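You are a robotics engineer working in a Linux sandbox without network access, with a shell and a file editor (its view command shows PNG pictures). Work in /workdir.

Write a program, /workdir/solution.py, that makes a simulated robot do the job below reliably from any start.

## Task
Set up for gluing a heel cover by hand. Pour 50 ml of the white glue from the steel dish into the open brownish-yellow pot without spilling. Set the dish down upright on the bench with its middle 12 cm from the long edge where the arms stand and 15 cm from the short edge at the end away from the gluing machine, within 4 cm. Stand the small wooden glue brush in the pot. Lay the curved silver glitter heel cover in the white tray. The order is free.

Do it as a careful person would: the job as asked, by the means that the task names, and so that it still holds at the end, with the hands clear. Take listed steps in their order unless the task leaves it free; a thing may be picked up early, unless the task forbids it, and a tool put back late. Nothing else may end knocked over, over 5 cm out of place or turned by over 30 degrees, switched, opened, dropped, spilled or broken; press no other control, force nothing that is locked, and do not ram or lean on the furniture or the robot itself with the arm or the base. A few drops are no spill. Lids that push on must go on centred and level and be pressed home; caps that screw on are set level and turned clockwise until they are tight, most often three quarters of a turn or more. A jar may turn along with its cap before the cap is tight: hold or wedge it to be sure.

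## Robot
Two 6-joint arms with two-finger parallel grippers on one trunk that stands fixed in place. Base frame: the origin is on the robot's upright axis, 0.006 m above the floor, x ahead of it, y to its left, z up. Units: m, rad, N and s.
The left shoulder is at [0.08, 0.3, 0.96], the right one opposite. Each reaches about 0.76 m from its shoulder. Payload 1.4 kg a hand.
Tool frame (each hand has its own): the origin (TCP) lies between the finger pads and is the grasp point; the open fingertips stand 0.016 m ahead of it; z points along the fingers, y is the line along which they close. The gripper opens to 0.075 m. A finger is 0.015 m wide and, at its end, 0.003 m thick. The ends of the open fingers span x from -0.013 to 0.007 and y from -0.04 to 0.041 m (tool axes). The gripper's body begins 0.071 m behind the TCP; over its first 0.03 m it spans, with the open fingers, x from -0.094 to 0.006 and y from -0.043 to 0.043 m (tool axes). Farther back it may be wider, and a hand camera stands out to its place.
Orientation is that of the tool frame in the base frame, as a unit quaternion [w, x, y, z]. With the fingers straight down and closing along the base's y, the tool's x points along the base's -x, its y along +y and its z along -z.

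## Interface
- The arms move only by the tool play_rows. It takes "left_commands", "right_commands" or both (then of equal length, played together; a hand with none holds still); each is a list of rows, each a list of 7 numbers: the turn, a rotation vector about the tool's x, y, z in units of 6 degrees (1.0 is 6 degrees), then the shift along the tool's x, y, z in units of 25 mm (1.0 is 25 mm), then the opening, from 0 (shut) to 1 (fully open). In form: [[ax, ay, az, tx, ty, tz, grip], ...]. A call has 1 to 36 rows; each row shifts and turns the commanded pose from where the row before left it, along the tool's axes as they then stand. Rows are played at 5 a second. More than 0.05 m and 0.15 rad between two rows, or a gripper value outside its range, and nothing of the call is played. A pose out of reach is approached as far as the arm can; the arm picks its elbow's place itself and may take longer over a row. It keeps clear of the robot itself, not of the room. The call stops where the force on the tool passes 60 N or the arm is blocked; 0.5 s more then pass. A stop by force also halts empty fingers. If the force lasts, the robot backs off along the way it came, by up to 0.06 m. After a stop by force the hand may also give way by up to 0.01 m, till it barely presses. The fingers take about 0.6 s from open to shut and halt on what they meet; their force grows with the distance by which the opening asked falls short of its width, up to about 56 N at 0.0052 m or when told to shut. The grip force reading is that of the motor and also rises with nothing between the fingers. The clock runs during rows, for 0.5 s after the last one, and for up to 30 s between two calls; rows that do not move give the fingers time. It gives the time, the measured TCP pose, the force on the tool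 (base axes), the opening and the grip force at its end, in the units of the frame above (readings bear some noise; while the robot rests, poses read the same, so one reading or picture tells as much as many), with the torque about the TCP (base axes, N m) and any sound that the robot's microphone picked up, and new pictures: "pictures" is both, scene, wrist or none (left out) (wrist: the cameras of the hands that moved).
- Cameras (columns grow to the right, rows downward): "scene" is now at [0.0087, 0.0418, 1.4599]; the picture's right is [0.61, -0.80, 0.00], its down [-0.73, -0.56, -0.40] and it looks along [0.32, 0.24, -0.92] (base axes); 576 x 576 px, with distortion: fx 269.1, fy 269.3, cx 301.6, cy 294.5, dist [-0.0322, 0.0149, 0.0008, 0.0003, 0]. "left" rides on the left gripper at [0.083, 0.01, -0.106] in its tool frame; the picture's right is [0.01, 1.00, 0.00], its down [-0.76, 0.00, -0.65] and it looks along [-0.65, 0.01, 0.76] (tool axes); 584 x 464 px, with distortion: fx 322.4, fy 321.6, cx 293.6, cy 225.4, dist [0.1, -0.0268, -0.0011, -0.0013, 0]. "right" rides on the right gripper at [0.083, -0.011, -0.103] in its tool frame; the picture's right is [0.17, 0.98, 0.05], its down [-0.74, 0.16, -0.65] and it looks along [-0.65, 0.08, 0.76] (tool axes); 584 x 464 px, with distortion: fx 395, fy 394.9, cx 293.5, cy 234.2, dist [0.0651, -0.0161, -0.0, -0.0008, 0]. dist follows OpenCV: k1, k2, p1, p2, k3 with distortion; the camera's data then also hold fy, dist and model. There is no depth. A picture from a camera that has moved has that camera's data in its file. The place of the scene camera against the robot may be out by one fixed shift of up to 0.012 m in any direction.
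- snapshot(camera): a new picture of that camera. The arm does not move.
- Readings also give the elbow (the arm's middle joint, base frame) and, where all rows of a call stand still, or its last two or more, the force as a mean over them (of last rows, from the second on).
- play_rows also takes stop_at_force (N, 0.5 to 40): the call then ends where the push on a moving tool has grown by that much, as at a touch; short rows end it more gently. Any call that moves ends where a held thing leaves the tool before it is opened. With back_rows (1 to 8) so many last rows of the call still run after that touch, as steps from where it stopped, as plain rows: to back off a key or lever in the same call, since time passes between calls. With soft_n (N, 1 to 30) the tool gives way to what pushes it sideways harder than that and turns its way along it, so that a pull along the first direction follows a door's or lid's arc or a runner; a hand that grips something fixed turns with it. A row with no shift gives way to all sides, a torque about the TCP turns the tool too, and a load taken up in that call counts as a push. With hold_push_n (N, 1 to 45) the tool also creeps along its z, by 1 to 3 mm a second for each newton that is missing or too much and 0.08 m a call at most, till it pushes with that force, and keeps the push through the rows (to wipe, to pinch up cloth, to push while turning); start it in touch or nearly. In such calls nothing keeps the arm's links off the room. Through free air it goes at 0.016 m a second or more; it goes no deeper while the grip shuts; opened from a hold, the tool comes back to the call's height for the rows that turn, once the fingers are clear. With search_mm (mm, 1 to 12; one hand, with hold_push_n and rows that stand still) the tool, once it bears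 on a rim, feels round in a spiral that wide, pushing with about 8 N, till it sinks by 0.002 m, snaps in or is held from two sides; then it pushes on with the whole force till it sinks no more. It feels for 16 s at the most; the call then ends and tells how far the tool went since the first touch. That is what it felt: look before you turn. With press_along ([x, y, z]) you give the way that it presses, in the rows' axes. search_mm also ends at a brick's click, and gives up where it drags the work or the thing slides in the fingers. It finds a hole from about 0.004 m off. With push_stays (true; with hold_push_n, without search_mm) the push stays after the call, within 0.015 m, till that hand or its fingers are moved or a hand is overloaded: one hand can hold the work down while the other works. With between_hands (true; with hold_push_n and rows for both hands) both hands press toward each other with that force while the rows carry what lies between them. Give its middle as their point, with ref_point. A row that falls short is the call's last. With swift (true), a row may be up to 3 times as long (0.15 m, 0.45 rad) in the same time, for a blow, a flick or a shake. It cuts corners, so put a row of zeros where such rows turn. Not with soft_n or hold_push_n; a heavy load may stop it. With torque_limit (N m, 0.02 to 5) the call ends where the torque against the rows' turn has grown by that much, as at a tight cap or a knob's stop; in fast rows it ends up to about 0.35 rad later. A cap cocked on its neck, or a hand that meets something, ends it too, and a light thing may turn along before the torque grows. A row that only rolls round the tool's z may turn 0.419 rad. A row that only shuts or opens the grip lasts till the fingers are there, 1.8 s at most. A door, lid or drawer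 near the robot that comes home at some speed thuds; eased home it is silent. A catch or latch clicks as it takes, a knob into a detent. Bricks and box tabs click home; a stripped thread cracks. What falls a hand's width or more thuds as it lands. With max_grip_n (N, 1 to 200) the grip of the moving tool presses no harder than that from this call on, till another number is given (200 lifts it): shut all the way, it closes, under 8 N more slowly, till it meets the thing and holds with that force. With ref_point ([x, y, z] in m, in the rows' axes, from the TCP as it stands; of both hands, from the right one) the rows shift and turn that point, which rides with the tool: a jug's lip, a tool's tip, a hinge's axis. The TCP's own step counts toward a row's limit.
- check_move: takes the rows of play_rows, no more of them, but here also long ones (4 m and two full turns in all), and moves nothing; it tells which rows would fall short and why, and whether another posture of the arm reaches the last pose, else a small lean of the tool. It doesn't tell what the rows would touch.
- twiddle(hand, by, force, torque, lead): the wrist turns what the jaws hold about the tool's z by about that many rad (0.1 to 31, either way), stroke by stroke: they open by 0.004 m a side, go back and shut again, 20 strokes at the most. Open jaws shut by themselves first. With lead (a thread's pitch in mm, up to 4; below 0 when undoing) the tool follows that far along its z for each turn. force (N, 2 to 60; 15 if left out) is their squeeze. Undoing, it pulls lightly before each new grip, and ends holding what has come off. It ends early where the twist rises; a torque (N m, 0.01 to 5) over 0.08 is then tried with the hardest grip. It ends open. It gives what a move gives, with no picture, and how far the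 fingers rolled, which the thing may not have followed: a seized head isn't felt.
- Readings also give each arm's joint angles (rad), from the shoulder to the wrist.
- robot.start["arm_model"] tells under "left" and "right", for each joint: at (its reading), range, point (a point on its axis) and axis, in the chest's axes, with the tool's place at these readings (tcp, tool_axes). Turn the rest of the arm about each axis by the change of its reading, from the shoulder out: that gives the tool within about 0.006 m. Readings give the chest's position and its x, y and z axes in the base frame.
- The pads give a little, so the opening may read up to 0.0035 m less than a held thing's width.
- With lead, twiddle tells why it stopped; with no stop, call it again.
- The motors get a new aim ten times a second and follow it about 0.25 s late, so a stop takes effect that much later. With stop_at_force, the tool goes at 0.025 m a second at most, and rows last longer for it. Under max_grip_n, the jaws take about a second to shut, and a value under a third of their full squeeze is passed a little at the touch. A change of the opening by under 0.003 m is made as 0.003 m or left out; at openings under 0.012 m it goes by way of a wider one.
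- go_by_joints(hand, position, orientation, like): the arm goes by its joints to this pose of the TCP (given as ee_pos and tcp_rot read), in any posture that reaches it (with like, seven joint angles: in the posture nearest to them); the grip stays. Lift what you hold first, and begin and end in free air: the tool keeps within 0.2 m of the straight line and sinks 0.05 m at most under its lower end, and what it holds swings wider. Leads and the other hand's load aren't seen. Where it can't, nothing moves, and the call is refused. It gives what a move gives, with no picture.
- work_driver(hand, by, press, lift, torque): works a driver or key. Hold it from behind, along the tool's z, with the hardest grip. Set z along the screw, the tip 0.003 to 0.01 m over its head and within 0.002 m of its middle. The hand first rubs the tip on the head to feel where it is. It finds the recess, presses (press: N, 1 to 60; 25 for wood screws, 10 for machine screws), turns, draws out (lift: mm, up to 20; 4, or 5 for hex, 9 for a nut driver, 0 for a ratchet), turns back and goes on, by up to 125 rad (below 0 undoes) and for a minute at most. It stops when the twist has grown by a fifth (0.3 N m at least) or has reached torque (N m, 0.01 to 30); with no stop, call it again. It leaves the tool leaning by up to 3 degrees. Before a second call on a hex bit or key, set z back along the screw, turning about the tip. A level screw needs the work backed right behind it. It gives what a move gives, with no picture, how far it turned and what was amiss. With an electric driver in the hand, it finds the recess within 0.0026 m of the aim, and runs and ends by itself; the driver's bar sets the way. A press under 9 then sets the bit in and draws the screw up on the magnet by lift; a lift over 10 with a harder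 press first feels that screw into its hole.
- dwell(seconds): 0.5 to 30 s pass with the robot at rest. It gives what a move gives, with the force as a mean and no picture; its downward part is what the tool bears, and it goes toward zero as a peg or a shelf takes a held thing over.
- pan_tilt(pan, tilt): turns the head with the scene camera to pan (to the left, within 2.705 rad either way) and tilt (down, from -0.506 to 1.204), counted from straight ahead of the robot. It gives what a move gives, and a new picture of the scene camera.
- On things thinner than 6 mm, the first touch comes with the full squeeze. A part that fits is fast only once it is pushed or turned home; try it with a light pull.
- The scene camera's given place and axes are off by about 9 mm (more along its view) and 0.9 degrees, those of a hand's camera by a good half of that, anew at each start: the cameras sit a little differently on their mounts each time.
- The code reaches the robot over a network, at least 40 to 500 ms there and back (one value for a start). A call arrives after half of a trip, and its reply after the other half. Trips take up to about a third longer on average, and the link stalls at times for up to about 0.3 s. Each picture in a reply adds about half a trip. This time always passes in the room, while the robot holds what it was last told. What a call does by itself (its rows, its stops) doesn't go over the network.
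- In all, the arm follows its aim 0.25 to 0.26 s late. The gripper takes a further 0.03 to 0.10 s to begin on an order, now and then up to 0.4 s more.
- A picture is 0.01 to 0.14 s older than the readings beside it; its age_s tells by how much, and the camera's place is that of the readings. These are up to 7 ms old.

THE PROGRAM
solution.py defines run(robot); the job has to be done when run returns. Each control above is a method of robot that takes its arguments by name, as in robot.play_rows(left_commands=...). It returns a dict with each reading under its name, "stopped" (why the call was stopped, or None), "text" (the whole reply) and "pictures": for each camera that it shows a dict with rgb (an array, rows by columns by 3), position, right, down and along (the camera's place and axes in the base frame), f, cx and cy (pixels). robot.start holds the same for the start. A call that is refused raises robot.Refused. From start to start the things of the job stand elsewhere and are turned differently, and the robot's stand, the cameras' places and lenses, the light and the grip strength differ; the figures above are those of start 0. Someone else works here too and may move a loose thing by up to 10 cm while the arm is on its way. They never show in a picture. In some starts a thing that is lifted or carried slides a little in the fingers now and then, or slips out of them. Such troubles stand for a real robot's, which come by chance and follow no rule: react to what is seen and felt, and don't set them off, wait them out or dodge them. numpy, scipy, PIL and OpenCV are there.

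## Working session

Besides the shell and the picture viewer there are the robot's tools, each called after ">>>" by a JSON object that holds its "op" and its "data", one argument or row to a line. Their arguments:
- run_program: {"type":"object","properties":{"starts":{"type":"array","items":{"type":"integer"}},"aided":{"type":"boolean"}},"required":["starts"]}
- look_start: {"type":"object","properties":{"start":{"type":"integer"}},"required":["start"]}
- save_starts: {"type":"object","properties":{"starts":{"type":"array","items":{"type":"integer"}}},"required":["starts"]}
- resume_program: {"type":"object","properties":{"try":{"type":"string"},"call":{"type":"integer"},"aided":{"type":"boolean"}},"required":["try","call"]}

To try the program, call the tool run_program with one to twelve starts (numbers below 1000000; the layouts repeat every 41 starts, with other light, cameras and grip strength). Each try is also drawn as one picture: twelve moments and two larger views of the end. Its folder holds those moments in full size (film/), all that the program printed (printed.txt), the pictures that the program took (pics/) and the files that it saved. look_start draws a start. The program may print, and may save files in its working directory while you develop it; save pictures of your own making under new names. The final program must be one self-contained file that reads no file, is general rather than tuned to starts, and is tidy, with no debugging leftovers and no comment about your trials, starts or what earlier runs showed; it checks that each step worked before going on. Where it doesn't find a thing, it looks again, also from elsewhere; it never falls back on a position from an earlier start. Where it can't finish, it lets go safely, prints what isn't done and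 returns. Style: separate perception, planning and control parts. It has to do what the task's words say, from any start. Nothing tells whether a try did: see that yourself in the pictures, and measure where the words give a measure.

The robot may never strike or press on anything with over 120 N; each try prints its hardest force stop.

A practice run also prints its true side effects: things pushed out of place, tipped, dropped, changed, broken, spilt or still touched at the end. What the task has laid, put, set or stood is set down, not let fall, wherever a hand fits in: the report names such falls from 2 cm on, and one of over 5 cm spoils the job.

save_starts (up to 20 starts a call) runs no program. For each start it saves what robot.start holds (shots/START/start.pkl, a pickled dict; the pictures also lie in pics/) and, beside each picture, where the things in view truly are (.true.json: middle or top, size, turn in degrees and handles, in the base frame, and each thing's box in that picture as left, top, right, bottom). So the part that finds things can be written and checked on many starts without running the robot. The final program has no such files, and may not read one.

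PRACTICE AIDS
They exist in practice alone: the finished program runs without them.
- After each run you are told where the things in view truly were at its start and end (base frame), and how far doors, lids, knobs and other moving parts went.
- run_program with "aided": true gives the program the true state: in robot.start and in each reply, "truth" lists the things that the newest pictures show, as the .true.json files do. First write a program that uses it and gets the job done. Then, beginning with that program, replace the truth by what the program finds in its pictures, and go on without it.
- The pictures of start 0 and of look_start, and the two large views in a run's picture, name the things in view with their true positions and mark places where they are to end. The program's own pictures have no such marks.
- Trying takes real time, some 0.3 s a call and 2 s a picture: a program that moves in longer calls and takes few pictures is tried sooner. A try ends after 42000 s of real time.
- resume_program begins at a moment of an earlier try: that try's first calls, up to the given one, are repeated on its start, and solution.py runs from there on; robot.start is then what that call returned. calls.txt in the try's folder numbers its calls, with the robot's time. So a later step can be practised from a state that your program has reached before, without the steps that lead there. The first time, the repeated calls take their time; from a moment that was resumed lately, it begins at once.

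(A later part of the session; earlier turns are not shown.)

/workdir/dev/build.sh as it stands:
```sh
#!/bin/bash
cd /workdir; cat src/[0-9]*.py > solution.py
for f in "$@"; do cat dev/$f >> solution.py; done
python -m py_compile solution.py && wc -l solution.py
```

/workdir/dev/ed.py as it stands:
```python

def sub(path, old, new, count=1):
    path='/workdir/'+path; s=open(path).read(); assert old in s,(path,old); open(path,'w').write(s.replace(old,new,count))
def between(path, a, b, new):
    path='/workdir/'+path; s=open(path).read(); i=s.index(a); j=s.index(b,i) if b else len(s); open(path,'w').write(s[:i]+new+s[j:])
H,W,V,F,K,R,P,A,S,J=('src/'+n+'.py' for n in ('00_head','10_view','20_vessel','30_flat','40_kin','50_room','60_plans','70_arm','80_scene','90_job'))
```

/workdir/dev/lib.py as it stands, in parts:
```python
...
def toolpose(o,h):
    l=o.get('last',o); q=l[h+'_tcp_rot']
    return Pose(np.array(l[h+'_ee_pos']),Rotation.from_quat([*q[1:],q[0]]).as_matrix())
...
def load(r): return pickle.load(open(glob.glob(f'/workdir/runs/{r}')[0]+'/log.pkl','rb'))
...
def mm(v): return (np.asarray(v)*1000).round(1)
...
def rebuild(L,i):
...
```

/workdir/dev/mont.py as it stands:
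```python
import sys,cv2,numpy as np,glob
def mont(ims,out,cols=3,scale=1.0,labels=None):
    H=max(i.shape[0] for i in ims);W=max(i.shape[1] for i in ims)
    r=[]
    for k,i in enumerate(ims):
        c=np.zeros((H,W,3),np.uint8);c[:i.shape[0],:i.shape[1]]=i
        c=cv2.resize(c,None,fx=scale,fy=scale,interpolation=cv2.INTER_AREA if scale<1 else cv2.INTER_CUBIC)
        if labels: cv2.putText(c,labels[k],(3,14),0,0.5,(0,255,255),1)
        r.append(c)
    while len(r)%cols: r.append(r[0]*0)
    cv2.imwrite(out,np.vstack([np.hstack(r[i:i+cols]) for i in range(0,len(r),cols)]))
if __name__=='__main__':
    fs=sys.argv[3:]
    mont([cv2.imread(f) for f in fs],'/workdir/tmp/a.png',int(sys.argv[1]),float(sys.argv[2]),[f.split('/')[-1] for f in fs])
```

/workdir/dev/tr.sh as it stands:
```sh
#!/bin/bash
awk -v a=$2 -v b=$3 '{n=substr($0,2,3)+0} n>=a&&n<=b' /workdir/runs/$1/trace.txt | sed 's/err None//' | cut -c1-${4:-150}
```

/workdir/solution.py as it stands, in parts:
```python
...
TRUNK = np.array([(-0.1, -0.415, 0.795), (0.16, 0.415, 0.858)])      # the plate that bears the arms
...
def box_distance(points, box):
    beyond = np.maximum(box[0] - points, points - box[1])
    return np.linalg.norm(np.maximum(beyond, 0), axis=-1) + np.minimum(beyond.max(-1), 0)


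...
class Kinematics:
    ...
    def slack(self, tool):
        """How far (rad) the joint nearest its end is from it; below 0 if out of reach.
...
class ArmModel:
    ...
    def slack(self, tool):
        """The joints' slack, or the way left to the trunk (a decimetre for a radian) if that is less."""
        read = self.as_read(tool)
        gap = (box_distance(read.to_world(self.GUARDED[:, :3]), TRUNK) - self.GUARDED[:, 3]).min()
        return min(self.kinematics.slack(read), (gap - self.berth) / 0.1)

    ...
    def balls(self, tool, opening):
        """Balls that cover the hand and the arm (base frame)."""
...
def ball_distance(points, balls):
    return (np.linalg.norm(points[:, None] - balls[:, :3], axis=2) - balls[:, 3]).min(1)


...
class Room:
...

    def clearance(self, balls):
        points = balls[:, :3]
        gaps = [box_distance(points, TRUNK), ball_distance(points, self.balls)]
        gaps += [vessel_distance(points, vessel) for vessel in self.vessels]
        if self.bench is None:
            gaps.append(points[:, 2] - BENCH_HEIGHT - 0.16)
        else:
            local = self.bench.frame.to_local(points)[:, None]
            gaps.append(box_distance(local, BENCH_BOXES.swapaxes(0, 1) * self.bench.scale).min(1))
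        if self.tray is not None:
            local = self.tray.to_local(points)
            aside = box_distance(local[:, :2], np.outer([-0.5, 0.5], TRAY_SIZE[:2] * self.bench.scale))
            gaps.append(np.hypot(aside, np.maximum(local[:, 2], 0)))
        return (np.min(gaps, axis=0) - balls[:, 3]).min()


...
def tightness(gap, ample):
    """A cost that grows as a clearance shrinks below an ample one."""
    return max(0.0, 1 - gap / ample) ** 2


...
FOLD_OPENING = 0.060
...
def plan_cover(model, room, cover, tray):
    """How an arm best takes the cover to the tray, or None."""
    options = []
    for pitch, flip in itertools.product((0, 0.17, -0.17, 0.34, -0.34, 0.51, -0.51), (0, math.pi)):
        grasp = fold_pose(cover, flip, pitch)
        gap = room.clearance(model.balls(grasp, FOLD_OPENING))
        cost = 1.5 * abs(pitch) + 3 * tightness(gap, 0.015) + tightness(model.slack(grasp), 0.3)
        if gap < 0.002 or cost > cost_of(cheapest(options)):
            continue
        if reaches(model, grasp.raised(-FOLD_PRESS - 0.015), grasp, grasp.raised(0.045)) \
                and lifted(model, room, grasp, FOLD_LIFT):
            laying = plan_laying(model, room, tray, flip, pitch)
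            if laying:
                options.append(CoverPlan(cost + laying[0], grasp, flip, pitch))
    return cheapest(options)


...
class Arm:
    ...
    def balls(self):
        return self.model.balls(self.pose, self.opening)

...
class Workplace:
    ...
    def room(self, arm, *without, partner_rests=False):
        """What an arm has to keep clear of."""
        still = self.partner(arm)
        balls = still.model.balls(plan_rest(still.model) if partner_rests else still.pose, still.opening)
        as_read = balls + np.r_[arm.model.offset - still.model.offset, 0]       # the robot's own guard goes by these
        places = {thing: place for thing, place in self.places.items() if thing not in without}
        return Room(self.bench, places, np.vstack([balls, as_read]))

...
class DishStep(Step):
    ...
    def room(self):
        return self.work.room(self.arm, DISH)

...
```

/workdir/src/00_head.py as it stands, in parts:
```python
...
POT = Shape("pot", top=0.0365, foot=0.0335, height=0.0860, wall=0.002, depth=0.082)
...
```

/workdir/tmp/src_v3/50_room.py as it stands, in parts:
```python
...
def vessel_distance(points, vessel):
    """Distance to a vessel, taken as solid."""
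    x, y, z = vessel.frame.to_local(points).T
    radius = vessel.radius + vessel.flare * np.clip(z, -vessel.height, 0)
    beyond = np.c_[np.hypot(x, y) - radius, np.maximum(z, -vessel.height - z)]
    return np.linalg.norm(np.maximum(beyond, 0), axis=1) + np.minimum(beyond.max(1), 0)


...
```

```bash
cd /workdir/dev; OMP_NUM_THREADS=1 python t_fold.py '045*'; ./tr.sh 045_start6383 0 90 170 | grep -v set_grip; grep -h -E "set_grip|touch_down" ../runs/045_*/trace.txt | grep -A1 "touch_down.* g [0-9]\.[0-9] " | grep set_grip | cut -c14-; sed -n 1,30p t_close.py
```

```text
[  0    0.0] ===== finding the bench, the dish and the pot
[  3    6.9] note dish [ 0.417 -0.285  0.753] d 0.84 sup 0.99 lev 22.9 ml 78.3 shore 0.55 err [-2.   9.2 15. ] 
[  3    6.9] note pot [ 0.375 -0.144  0.775] d 0.75 sup 1.00 err [-2.4  3.8 14.7] 
[  3    6.9] note heel cover [ 0.347 -0.009  0.734] d 0.8 yaw -151  0.94/0.61 1.01/0.79 err [ 3.8 -9.6 14.7] 
[  3    6.9] note brush [ 0.277 -0.154  0.738] d 0.79 yaw -55  1.01/0.79 0.97/0.69 err [ 3.8  1.9 14.6] 
[  3    6.9] note tray [0.34  0.202 0.747] d 0.8 yaw -121  0.97/0.69 1.00/0.81 err [-3.3 -8.5 14. ] 
[  5   16.3] note dish [ 0.407 -0.282  0.73 ] d 0.44 sup 1.00 lev 23.4 ml 75.5 shore 0.76 err [-12.3  12.5  -8. ] [-1.6 -4.9]
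[  7   20.8] note dish [ 0.419 -0.288  0.727] d 0.22 sup 0.83 lev 22.9 ml 78.3 shore 0.62 err [  0.3   6.1 -10.9] [-1.7 -5.2]
[  7   20.8] scale 0.9872 true 0.9705 head [  3.3  -3.1 -28.3] cam [] goal [ 0.3902 -0.3645  0.7044]
[  7   20.8] ===== laying the heel cover in the tray
[  7   20.8] plan_cover (0.42, 0, False) 0.0s
[  7   20.8] plan_cover (0.26, 10, False) 0.0s
[  9   25.1] note tray [0.339 0.249 0.719] d 0.37 yaw -123  0.98/0.62 0.99/0.44 err [ -4.   38.7 -14. ] 
[  9   25.1] cover share 0.03
[ 11   28.2] note heel cover [0.343 0.019 0.705] d 0.29 yaw -154  1.05/0.80 1.05/0.80 err [ -0.4  17.6 -13.7] 
[ 11   28.2] plan_cover (1.3, 0, False) 0.2s
[ 15   35.5] note heel cover [ 0.35  -0.002  0.705] d 0.19 yaw -153  1.12/0.79 1.12/0.79 err [  7.4  -2.9 -13.7] 
[ 19   40.3] note heel cover [ 0.345 -0.004  0.705] d 0.18 yaw -156  1.06/0.76 1.06/0.76 err [  2.2  -4.8 -13.7] 
[ 21   42.5] note heel cover [0.356 0.003 0.705] d 0.18 yaw -151  1.06/0.75 1.06/0.75 err [ 13.5   1.8 -13.7] 
[ 25   47.0] note heel cover [0.349 0.    0.705] d 0.18 yaw -154  1.11/0.80 1.11/0.80 err [  6.3  -0.9 -13.7] 
[ 31   55.8] touch_down True right lag [0.8 0.9 5.2] z 37.6 Fz 1.6 M -0.01 g 60.0 0.1
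[ 34   58.4] note heel cover [0.34  0.01  0.705] d 0.17 yaw -153  0.99/0.85 0.99/0.85 err [ -0.8   8.8 -13.7] 
[ 36   60.6] note heel cover [0.339 0.011 0.705] d 0.18 yaw -153  0.99/0.82 0.99/0.82 err [ -2.    9.8 -13.7] 
[ 42   69.7] touch_down True right lag [1.9 1.7 6.5] z 17.2 Fz 2.2 M -0.01 g 60.0 0.0
[ 42   69.7] landed [  0.    0.  -20.9] [[0.8, -5.7, -9.8], [0.7, -5.8, -9.3], [0.7, -5.6, -9.4]]
[ 49   78.8] press_evenly None right lag [ 7.3 10.1 27.2] z 11.7 Fz 13.1 M -0.09 g 59.9 0.1
[ 61  100.6] note tray [0.334 0.23  0.719] d 0.19 yaw -125  0.99/0.54 0.99/0.54 err [ -9.  20. -14.] 
[ 64  104.3] note tray [0.336 0.232 0.719] d 0.19 yaw -124  1.01/0.81 1.01/0.81 err [ -6.8  21.9 -14. ] 
[ 72  116.1] touch_down True right lag [1.5 1.4 4.6] z 28.9 Fz 2.1 M -0.07 g 5.9 36.6
[ 82  129.2] note tray [0.333 0.229 0.719] d 0.34 yaw -123  1.00/0.86 1.00/0.86 err [ -9.8  18.7 -14. ] 
[ 82  129.2] cover share 0.37
set_grip None right lag [ 2.5  2.2 10.9] z 21.5 Fz 2.4 M 0.01 g 64.4 0.1
set_grip None right lag [-1.  -2.  11.7] z 23.7 Fz 0.9 M -0.01 g 64.4 0.0
set_grip None right lag [-3.9  7.3 15.4] z 27.8 Fz 5.2 M 0.04 g 48.3 0.0
set_grip None right lag [ 4.  10.7 14.2] z 24.4 Fz 2.6 M 0.07 g 56.3 0.0
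set_grip None right lag [ 5.9 10.5 16.2] z 34.5 Fz 3.3 M 0.18 g 48.7 0.1
set_grip None right lag [ 3.5  4.  11.4] z 25.0 Fz -0.1 M -0.0 g 64.4 0.0
from lib import *
for r in sorted(glob.glob(f'/workdir/runs/{sys.argv[1]}*')):
    L=load(r.split('/')[-1]); s=''
    for i,(_,o) in enumerate(L):
        if i and 'shut_gently' in o['stack'] and o['control']=='play_rows':
            a=round(o['args']['right_commands'][-1][6]*75,1)
            if a>20: s+=f'\n  [{i}]'
            if a<12: s+=f" {a:g}:{o['right_grip_width']*1000:.1f}/{o['right_finger_force']:.0f}"+'~'*(o['clock']-L[i-1][1]['last']['clock']>4)+'!'*bool(o['stopped'])
    print(r[-4:],s)Traceback (most recent call last):
  File "/workdir/dev/t_fold.py", line 9, in <module>
    h=[i for i,(t,o) in enumerate(L) if i and t=='LayCover' and 'home_in' in o['stack'] and 'pose' in o and i<td[-1]][-1]
      ~~~~~~~~~~~~~~~~~~~~~~~~~~~~~~~~~~~~~~~~~~~~~~~~~~~~~~~~~~~~~~~~~~~~~~~~~~~~~~~~~~~~~~~~~~~~~~~~~~~~~~~~~~~~~~~^^^^
IndexError: list index out of range
```

View /workdir/tmp/a.png

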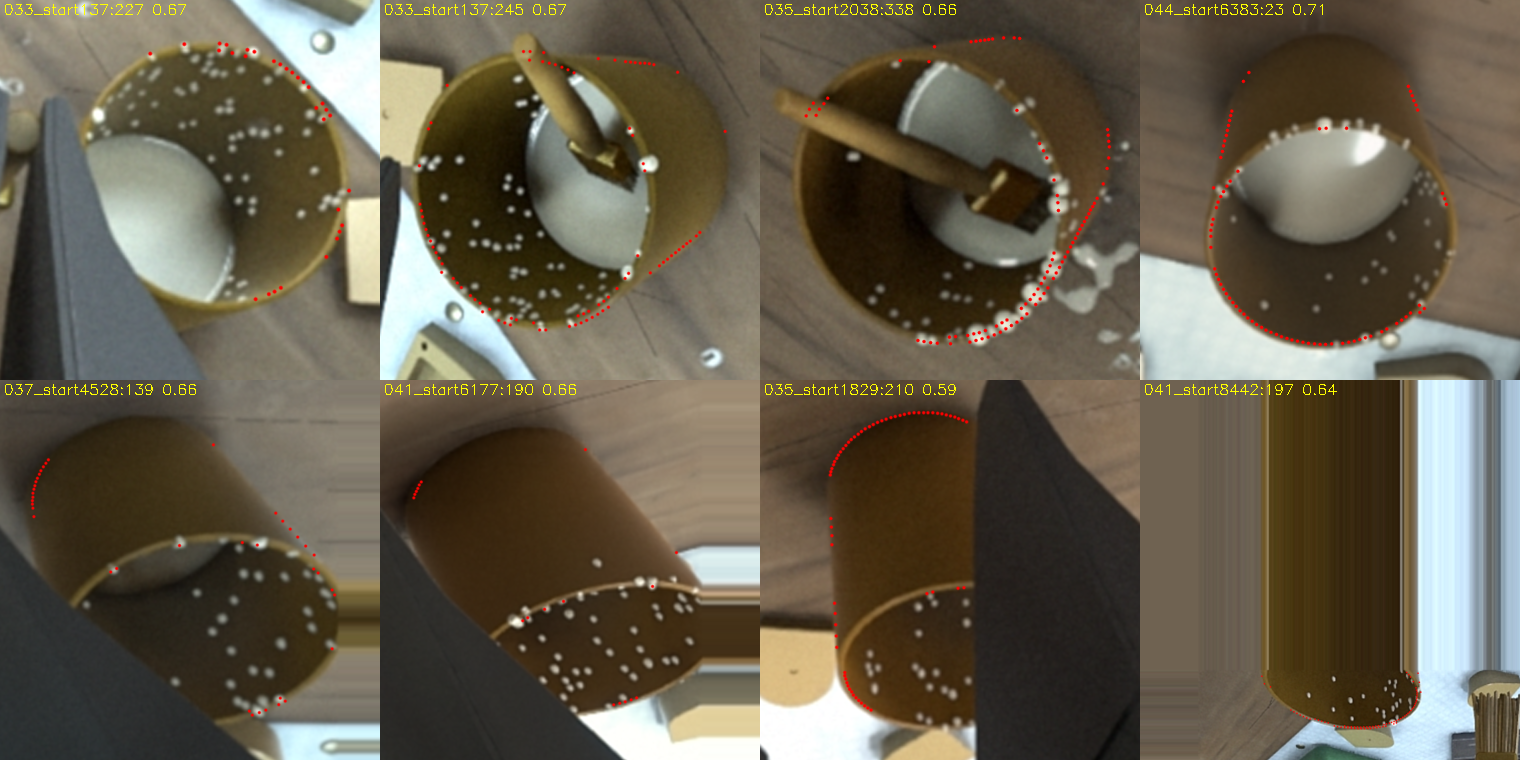

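```bash
cd /workdir/dev; sed -i "s/'home_in' in/'look_closely' in/" t_fold.py; OMP_NUM_THREADS=1 python - <<'E'
from lib import *
L=load('045_start6383'); last=None; w=None
for i,(t,o) in enumerate(L):
    if i<7: continue
    if 'tools' in o and o.get('bench'): w=rebuild(L,i)
    w.link.readings.update(o['last']); B=w.hand.balls; d=vessel_distance(B[:,:3],w.places[POT])-B[:,3]; k=d.argmin()
    tp=[x for x in o.get('truth') or [] if x['name']=='yellow glue pot']
    if d[k]<.03 or tp and tp[0]['yaw']!=last: print(i,k,mm(d[k]),tp and (tp[0]['centre'],tp[0]['yaw']),o['stack'].split('/')[0],end=' | ')
    if tp: last=tp[0]['yaw']
E
ls ../runs/045_start6383/film
```

```text
7 8 55.9 ([0.377, -0.148, 0.76], 111.0) inspect | 18 5 37.6 ([0.378, -0.147, 0.76], 109.0) settle | 27 5 29.3 ([0.378, -0.147, 0.76], 109.0) settle | 28 5 28.9 ([0.378, -0.147, 0.76], 109.0) settle | 29 5 28.0 ([0.378, -0.147, 0.76], 109.0) settle | 30 5 27.6 ([0.378, -0.147, 0.76], 109.0) touch_down | 40 5 28.4 ([0.378, -0.147, 0.76], 109.0) touch_down | 41 5 28.5 ([0.378, -0.147, 0.76], 109.0) touch_down | 42 5 29.7 ([0.378, -0.147, 0.76], 109.0) touch_down | 43 5 29.1 ([0.378, -0.147, 0.76], 109.0) press_evenly | 44 5 29.0 ([0.378, -0.147, 0.76], 109.0) press_evenly | 00_0s.png
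01_7s.png
02_25s.png
03_39s.png
04_51s.png
05_61s.png
06_67s.png
07_79s.png
08_92s.png
09_104s.png
10_117s.png
11_130s.png
```

```bash
cd /workdir/dev; OMP_NUM_THREADS=1 python - <<'E'
from lib import *
L=load('045_start6383')
for i in range(8,22):
    o=L[i][1]; tp=[x for x in o.get('truth') or [] if x['name']=='yellow glue pot']; T=toolpose(o,'right')
    print(i,o['control'],tp and tp[0]['yaw'],T.p,T.R[:,0].round(2),o['last']['right_ft_force'])
E
python mont.py 2 1.0 ../runs/045_start6383/film/03_39s.png ../runs/045_start6383/film/04_51s.png; cp ../tmp/a.png ../tmp/b.png; OMP_NUM_THREADS=1 python t_fold.py '045*'; python - <<'E'
import cv2,numpy as np
a=cv2.imread('/workdir/tmp/a.png')[:,:1080]; b=cv2.imread('/workdir/tmp/b.png'); b=cv2.resize(b,None,fx=1080/b.shape[1],fy=1080/b.shape[1]); cv2.imwrite('/workdir/tmp/a.png',np.vstack([a,b]))
E
```

```text
8 play_rows 111.0 [0.3338 0.1218 0.9405] [-0.99 -0.03  0.15] [1.8, 1.2, 2.3]
9 snapshot 111.0 [0.3338 0.1218 0.9405] [-0.99 -0.03  0.15] [1.8, 1.2, 2.3]
10 play_rows 111.0 [ 0.3157 -0.031   0.8417] [-0.71 -0.7  -0.04] [4.0, 3.5, -0.3]
11 snapshot 111.0 [ 0.3157 -0.031   0.8417] [-0.71 -0.7  -0.04] [4.0, 3.5, -0.3]
12 play_rows 111.0 [0.3449 0.0237 0.7718] [-0.45  0.89 -0.  ] [0.8, 2.3, 1.1]
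13 play_rows 111.0 [0.3443 0.0226 0.7566] [-0.45  0.89  0.  ] [0.2, 0.1, 1.6]
14 play_rows 111.0 [0.3418 0.0201 0.7512] [-0.45  0.9  -0.  ] [1.5, 2.1, -0.2]
15 snapshot 111.0 [0.3418 0.0201 0.7512] [-0.45  0.9  -0.  ] [1.5, 2.1, -0.2]
16 play_rows 111.0 [ 0.3471 -0.0021  0.744 ] [-0.44  0.9  -0.01] [1.4, 2.5, -0.3]
17 play_rows 111.0 [ 0.3477 -0.0039  0.7462] [-0.45  0.89 -0.01] [1.7, 1.8, -2.9]
18 play_rows 109.0 [ 0.351  -0.0006  0.7506] [-0.45  0.9  -0.01] [-1.1, 0.7, -1.6]
19 snapshot 109.0 [ 0.351  -0.0006  0.7506] [-0.45  0.9  -0.01] [-1.1, 0.7, -1.6]
20 play_rows 109.0 [ 0.3472 -0.0029  0.7525] [-0.42  0.91 -0.  ] [2.8, 2.4, -0.8]
21 snapshot 109.0 [ 0.3472 -0.0029  0.7525] [-0.42  0.91 -0.  ] [2.8, 2.4, -0.8]
```

View /workdir/tmp/a.png

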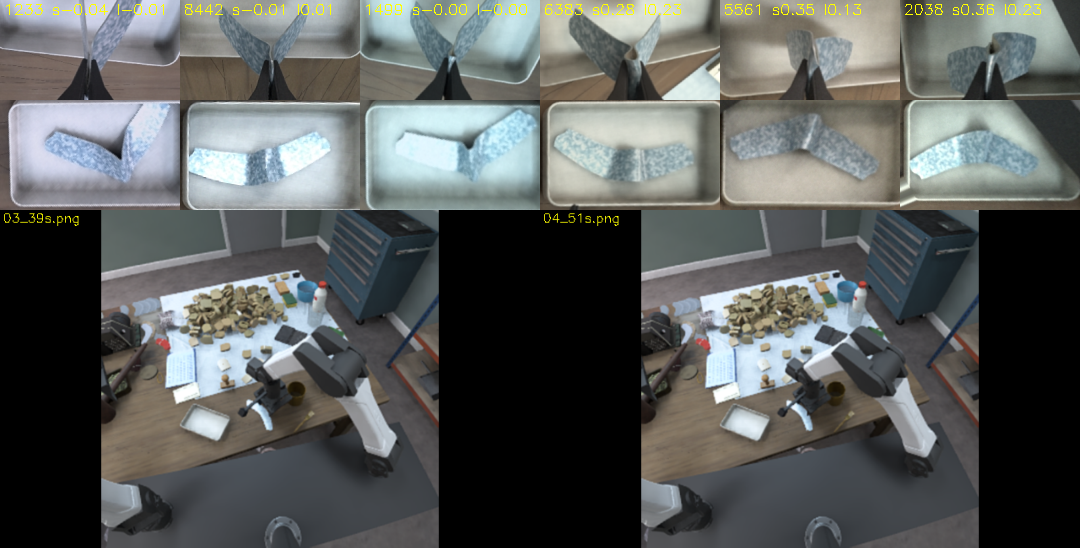

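```bash
cd /workdir/dev; python - <<'E'
from ed import *
sub(R,'''    def clearance(self, balls):
        points = balls[:, :3]
        gaps = [box_distance(points, TRUNK), ball_distance(points, self.balls)]
        gaps += [vessel_distance(points, vessel) for vessel in self.vessels]
''','''    def vessel_clearance(self, balls):
        return min(((vessel_distance(balls[:, :3], vessel) - balls[:, 3]).min() for vessel in self.vessels),
                   default=math.inf)

    def clearance(self, balls):
        points = balls[:, :3]
        gaps = [box_distance(points, TRUNK), ball_distance(points, self.balls)]
''')
sub(R,"        return (np.min(gaps, axis=0) - balls[:, 3]).min()","        return min((np.min(gaps, axis=0) - balls[:, 3]).min(), self.vessel_clearance(balls))")
sub(P,'''    """How an arm best takes the cover to the tray, or None."""
''','''    """How an arm best takes the cover to the tray, or None.

    Till its fingers have felt the bench its height is unsure, so it keeps well off the vessels if it can.
    """
''')
sub(P,'''        gap = room.clearance(model.balls(grasp, FOLD_OPENING))
        cost = 1.5 * abs(pitch) + 3 * tightness(gap, 0.015) + tightness(model.slack(grasp), 0.3)
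''','''        body = model.balls(grasp, FOLD_OPENING)
        gap = room.clearance(body)
        cost = 1.5 * abs(pitch) + 3 * tightness(gap, 0.015) + 2 * tightness(room.vessel_clearance(body), 0.05) \\
            + tightness(model.slack(grasp), 0.3)
''')
E
OMP_NUM_THREADS=1 python t_plan.py cover | grep -E "lean -?([1-9])|NONE" | cut -c1-130; for s in 1 2 3; do OMP_NUM_THREADS=1 python t_plan.py cover $s | grep -E "NONE" | cut -c1-150; done
cd ..; dev/build.sh; python -m pyflakes solution.py 2>&1 | head; awk 'length>120' solution.py; diff tmp/final_v3.py solution.py | grep '^[<>]' | wc -l; sed -n '/def look_closely/,/def land_at/p' solution.py
```

```text
13  ['0.95 pitch 10 10 lean 0 gap 14.0 z 11', '0.74 pitch 10 10 lean 7 gap 19.9 z 4'] 0.3s
22  ['0.02 pitch 0 0 lean 0 gap 17.4 z 4', '1.03 pitch 0 29 lean -7 gap 25.0 z 4'] 0.2s
26  ['1.14 pitch 10 0 lean 0 gap 17.5 z 11', '1.08 pitch -10 -10 lean 7 gap 15.0 z 4'] 0.4s
28  ['0.30 pitch 10 10 lean 0 gap 23.9 z 4', '0.96 pitch 0 0 lean 14 gap 17.0 z 4'] 0.2s
29  ['2.89 pitch 19 -10 lean 7 gap 10.7 z 18', '1.93 pitch -10 -9 lean 14 gap 13.1 z 18'] 1.0s
19 heel cover ('NONE', array([0.336 , 0.035 , 0.7634]), array([ 0.4891, -0.0379,  0.735 ])) 0.0s
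2395 solution.py
python3.13: No module named pyflakes
75
    def look_closely(self, arm, thing, pose):
        """Where a thing is, as seen from a pose close by it, or from higher up if it doesn't show well from there."""
        known, room = self.places[thing], self.room(arm, thing)
        slope = radians(8 if isinstance(known, Vessel) else 22)
        for higher in (0.0, 0.02):
            arm.follow(plan_close_look(arm.model, room, pose, known.p, slope, higher))
            arm.settle(0.003)
            if self.sight(arm, thing):
                if apart(known.p, self.places[thing].p) > 0.03:
                    break
                return self.places[thing]
        raise Moved(f"the {thing.name} is not where it was")

    def home_in(self, arm, thing, goal, *stages):
        """Near a goal at a thing by stages, looking at each, and return the goal as corrected."""
        for stage in stages:
            for _ in range(4):
                before = self.places[thing]
                now = self.look_closely(arm, thing, stage(goal))
                goal = now @ before.inverse() @ goal if isinstance(now, Pose) else goal.shifted(now.p - before.p)
                if goal.gap(arm.pose)[1] > 0.35:
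                    raise Moved(f"the {thing.name} has turned")
                if np.linalg.norm(now.p - before.p) < 0.005:
                    break
        return goal

    def land_at(self, arm, thing, grasp):
```

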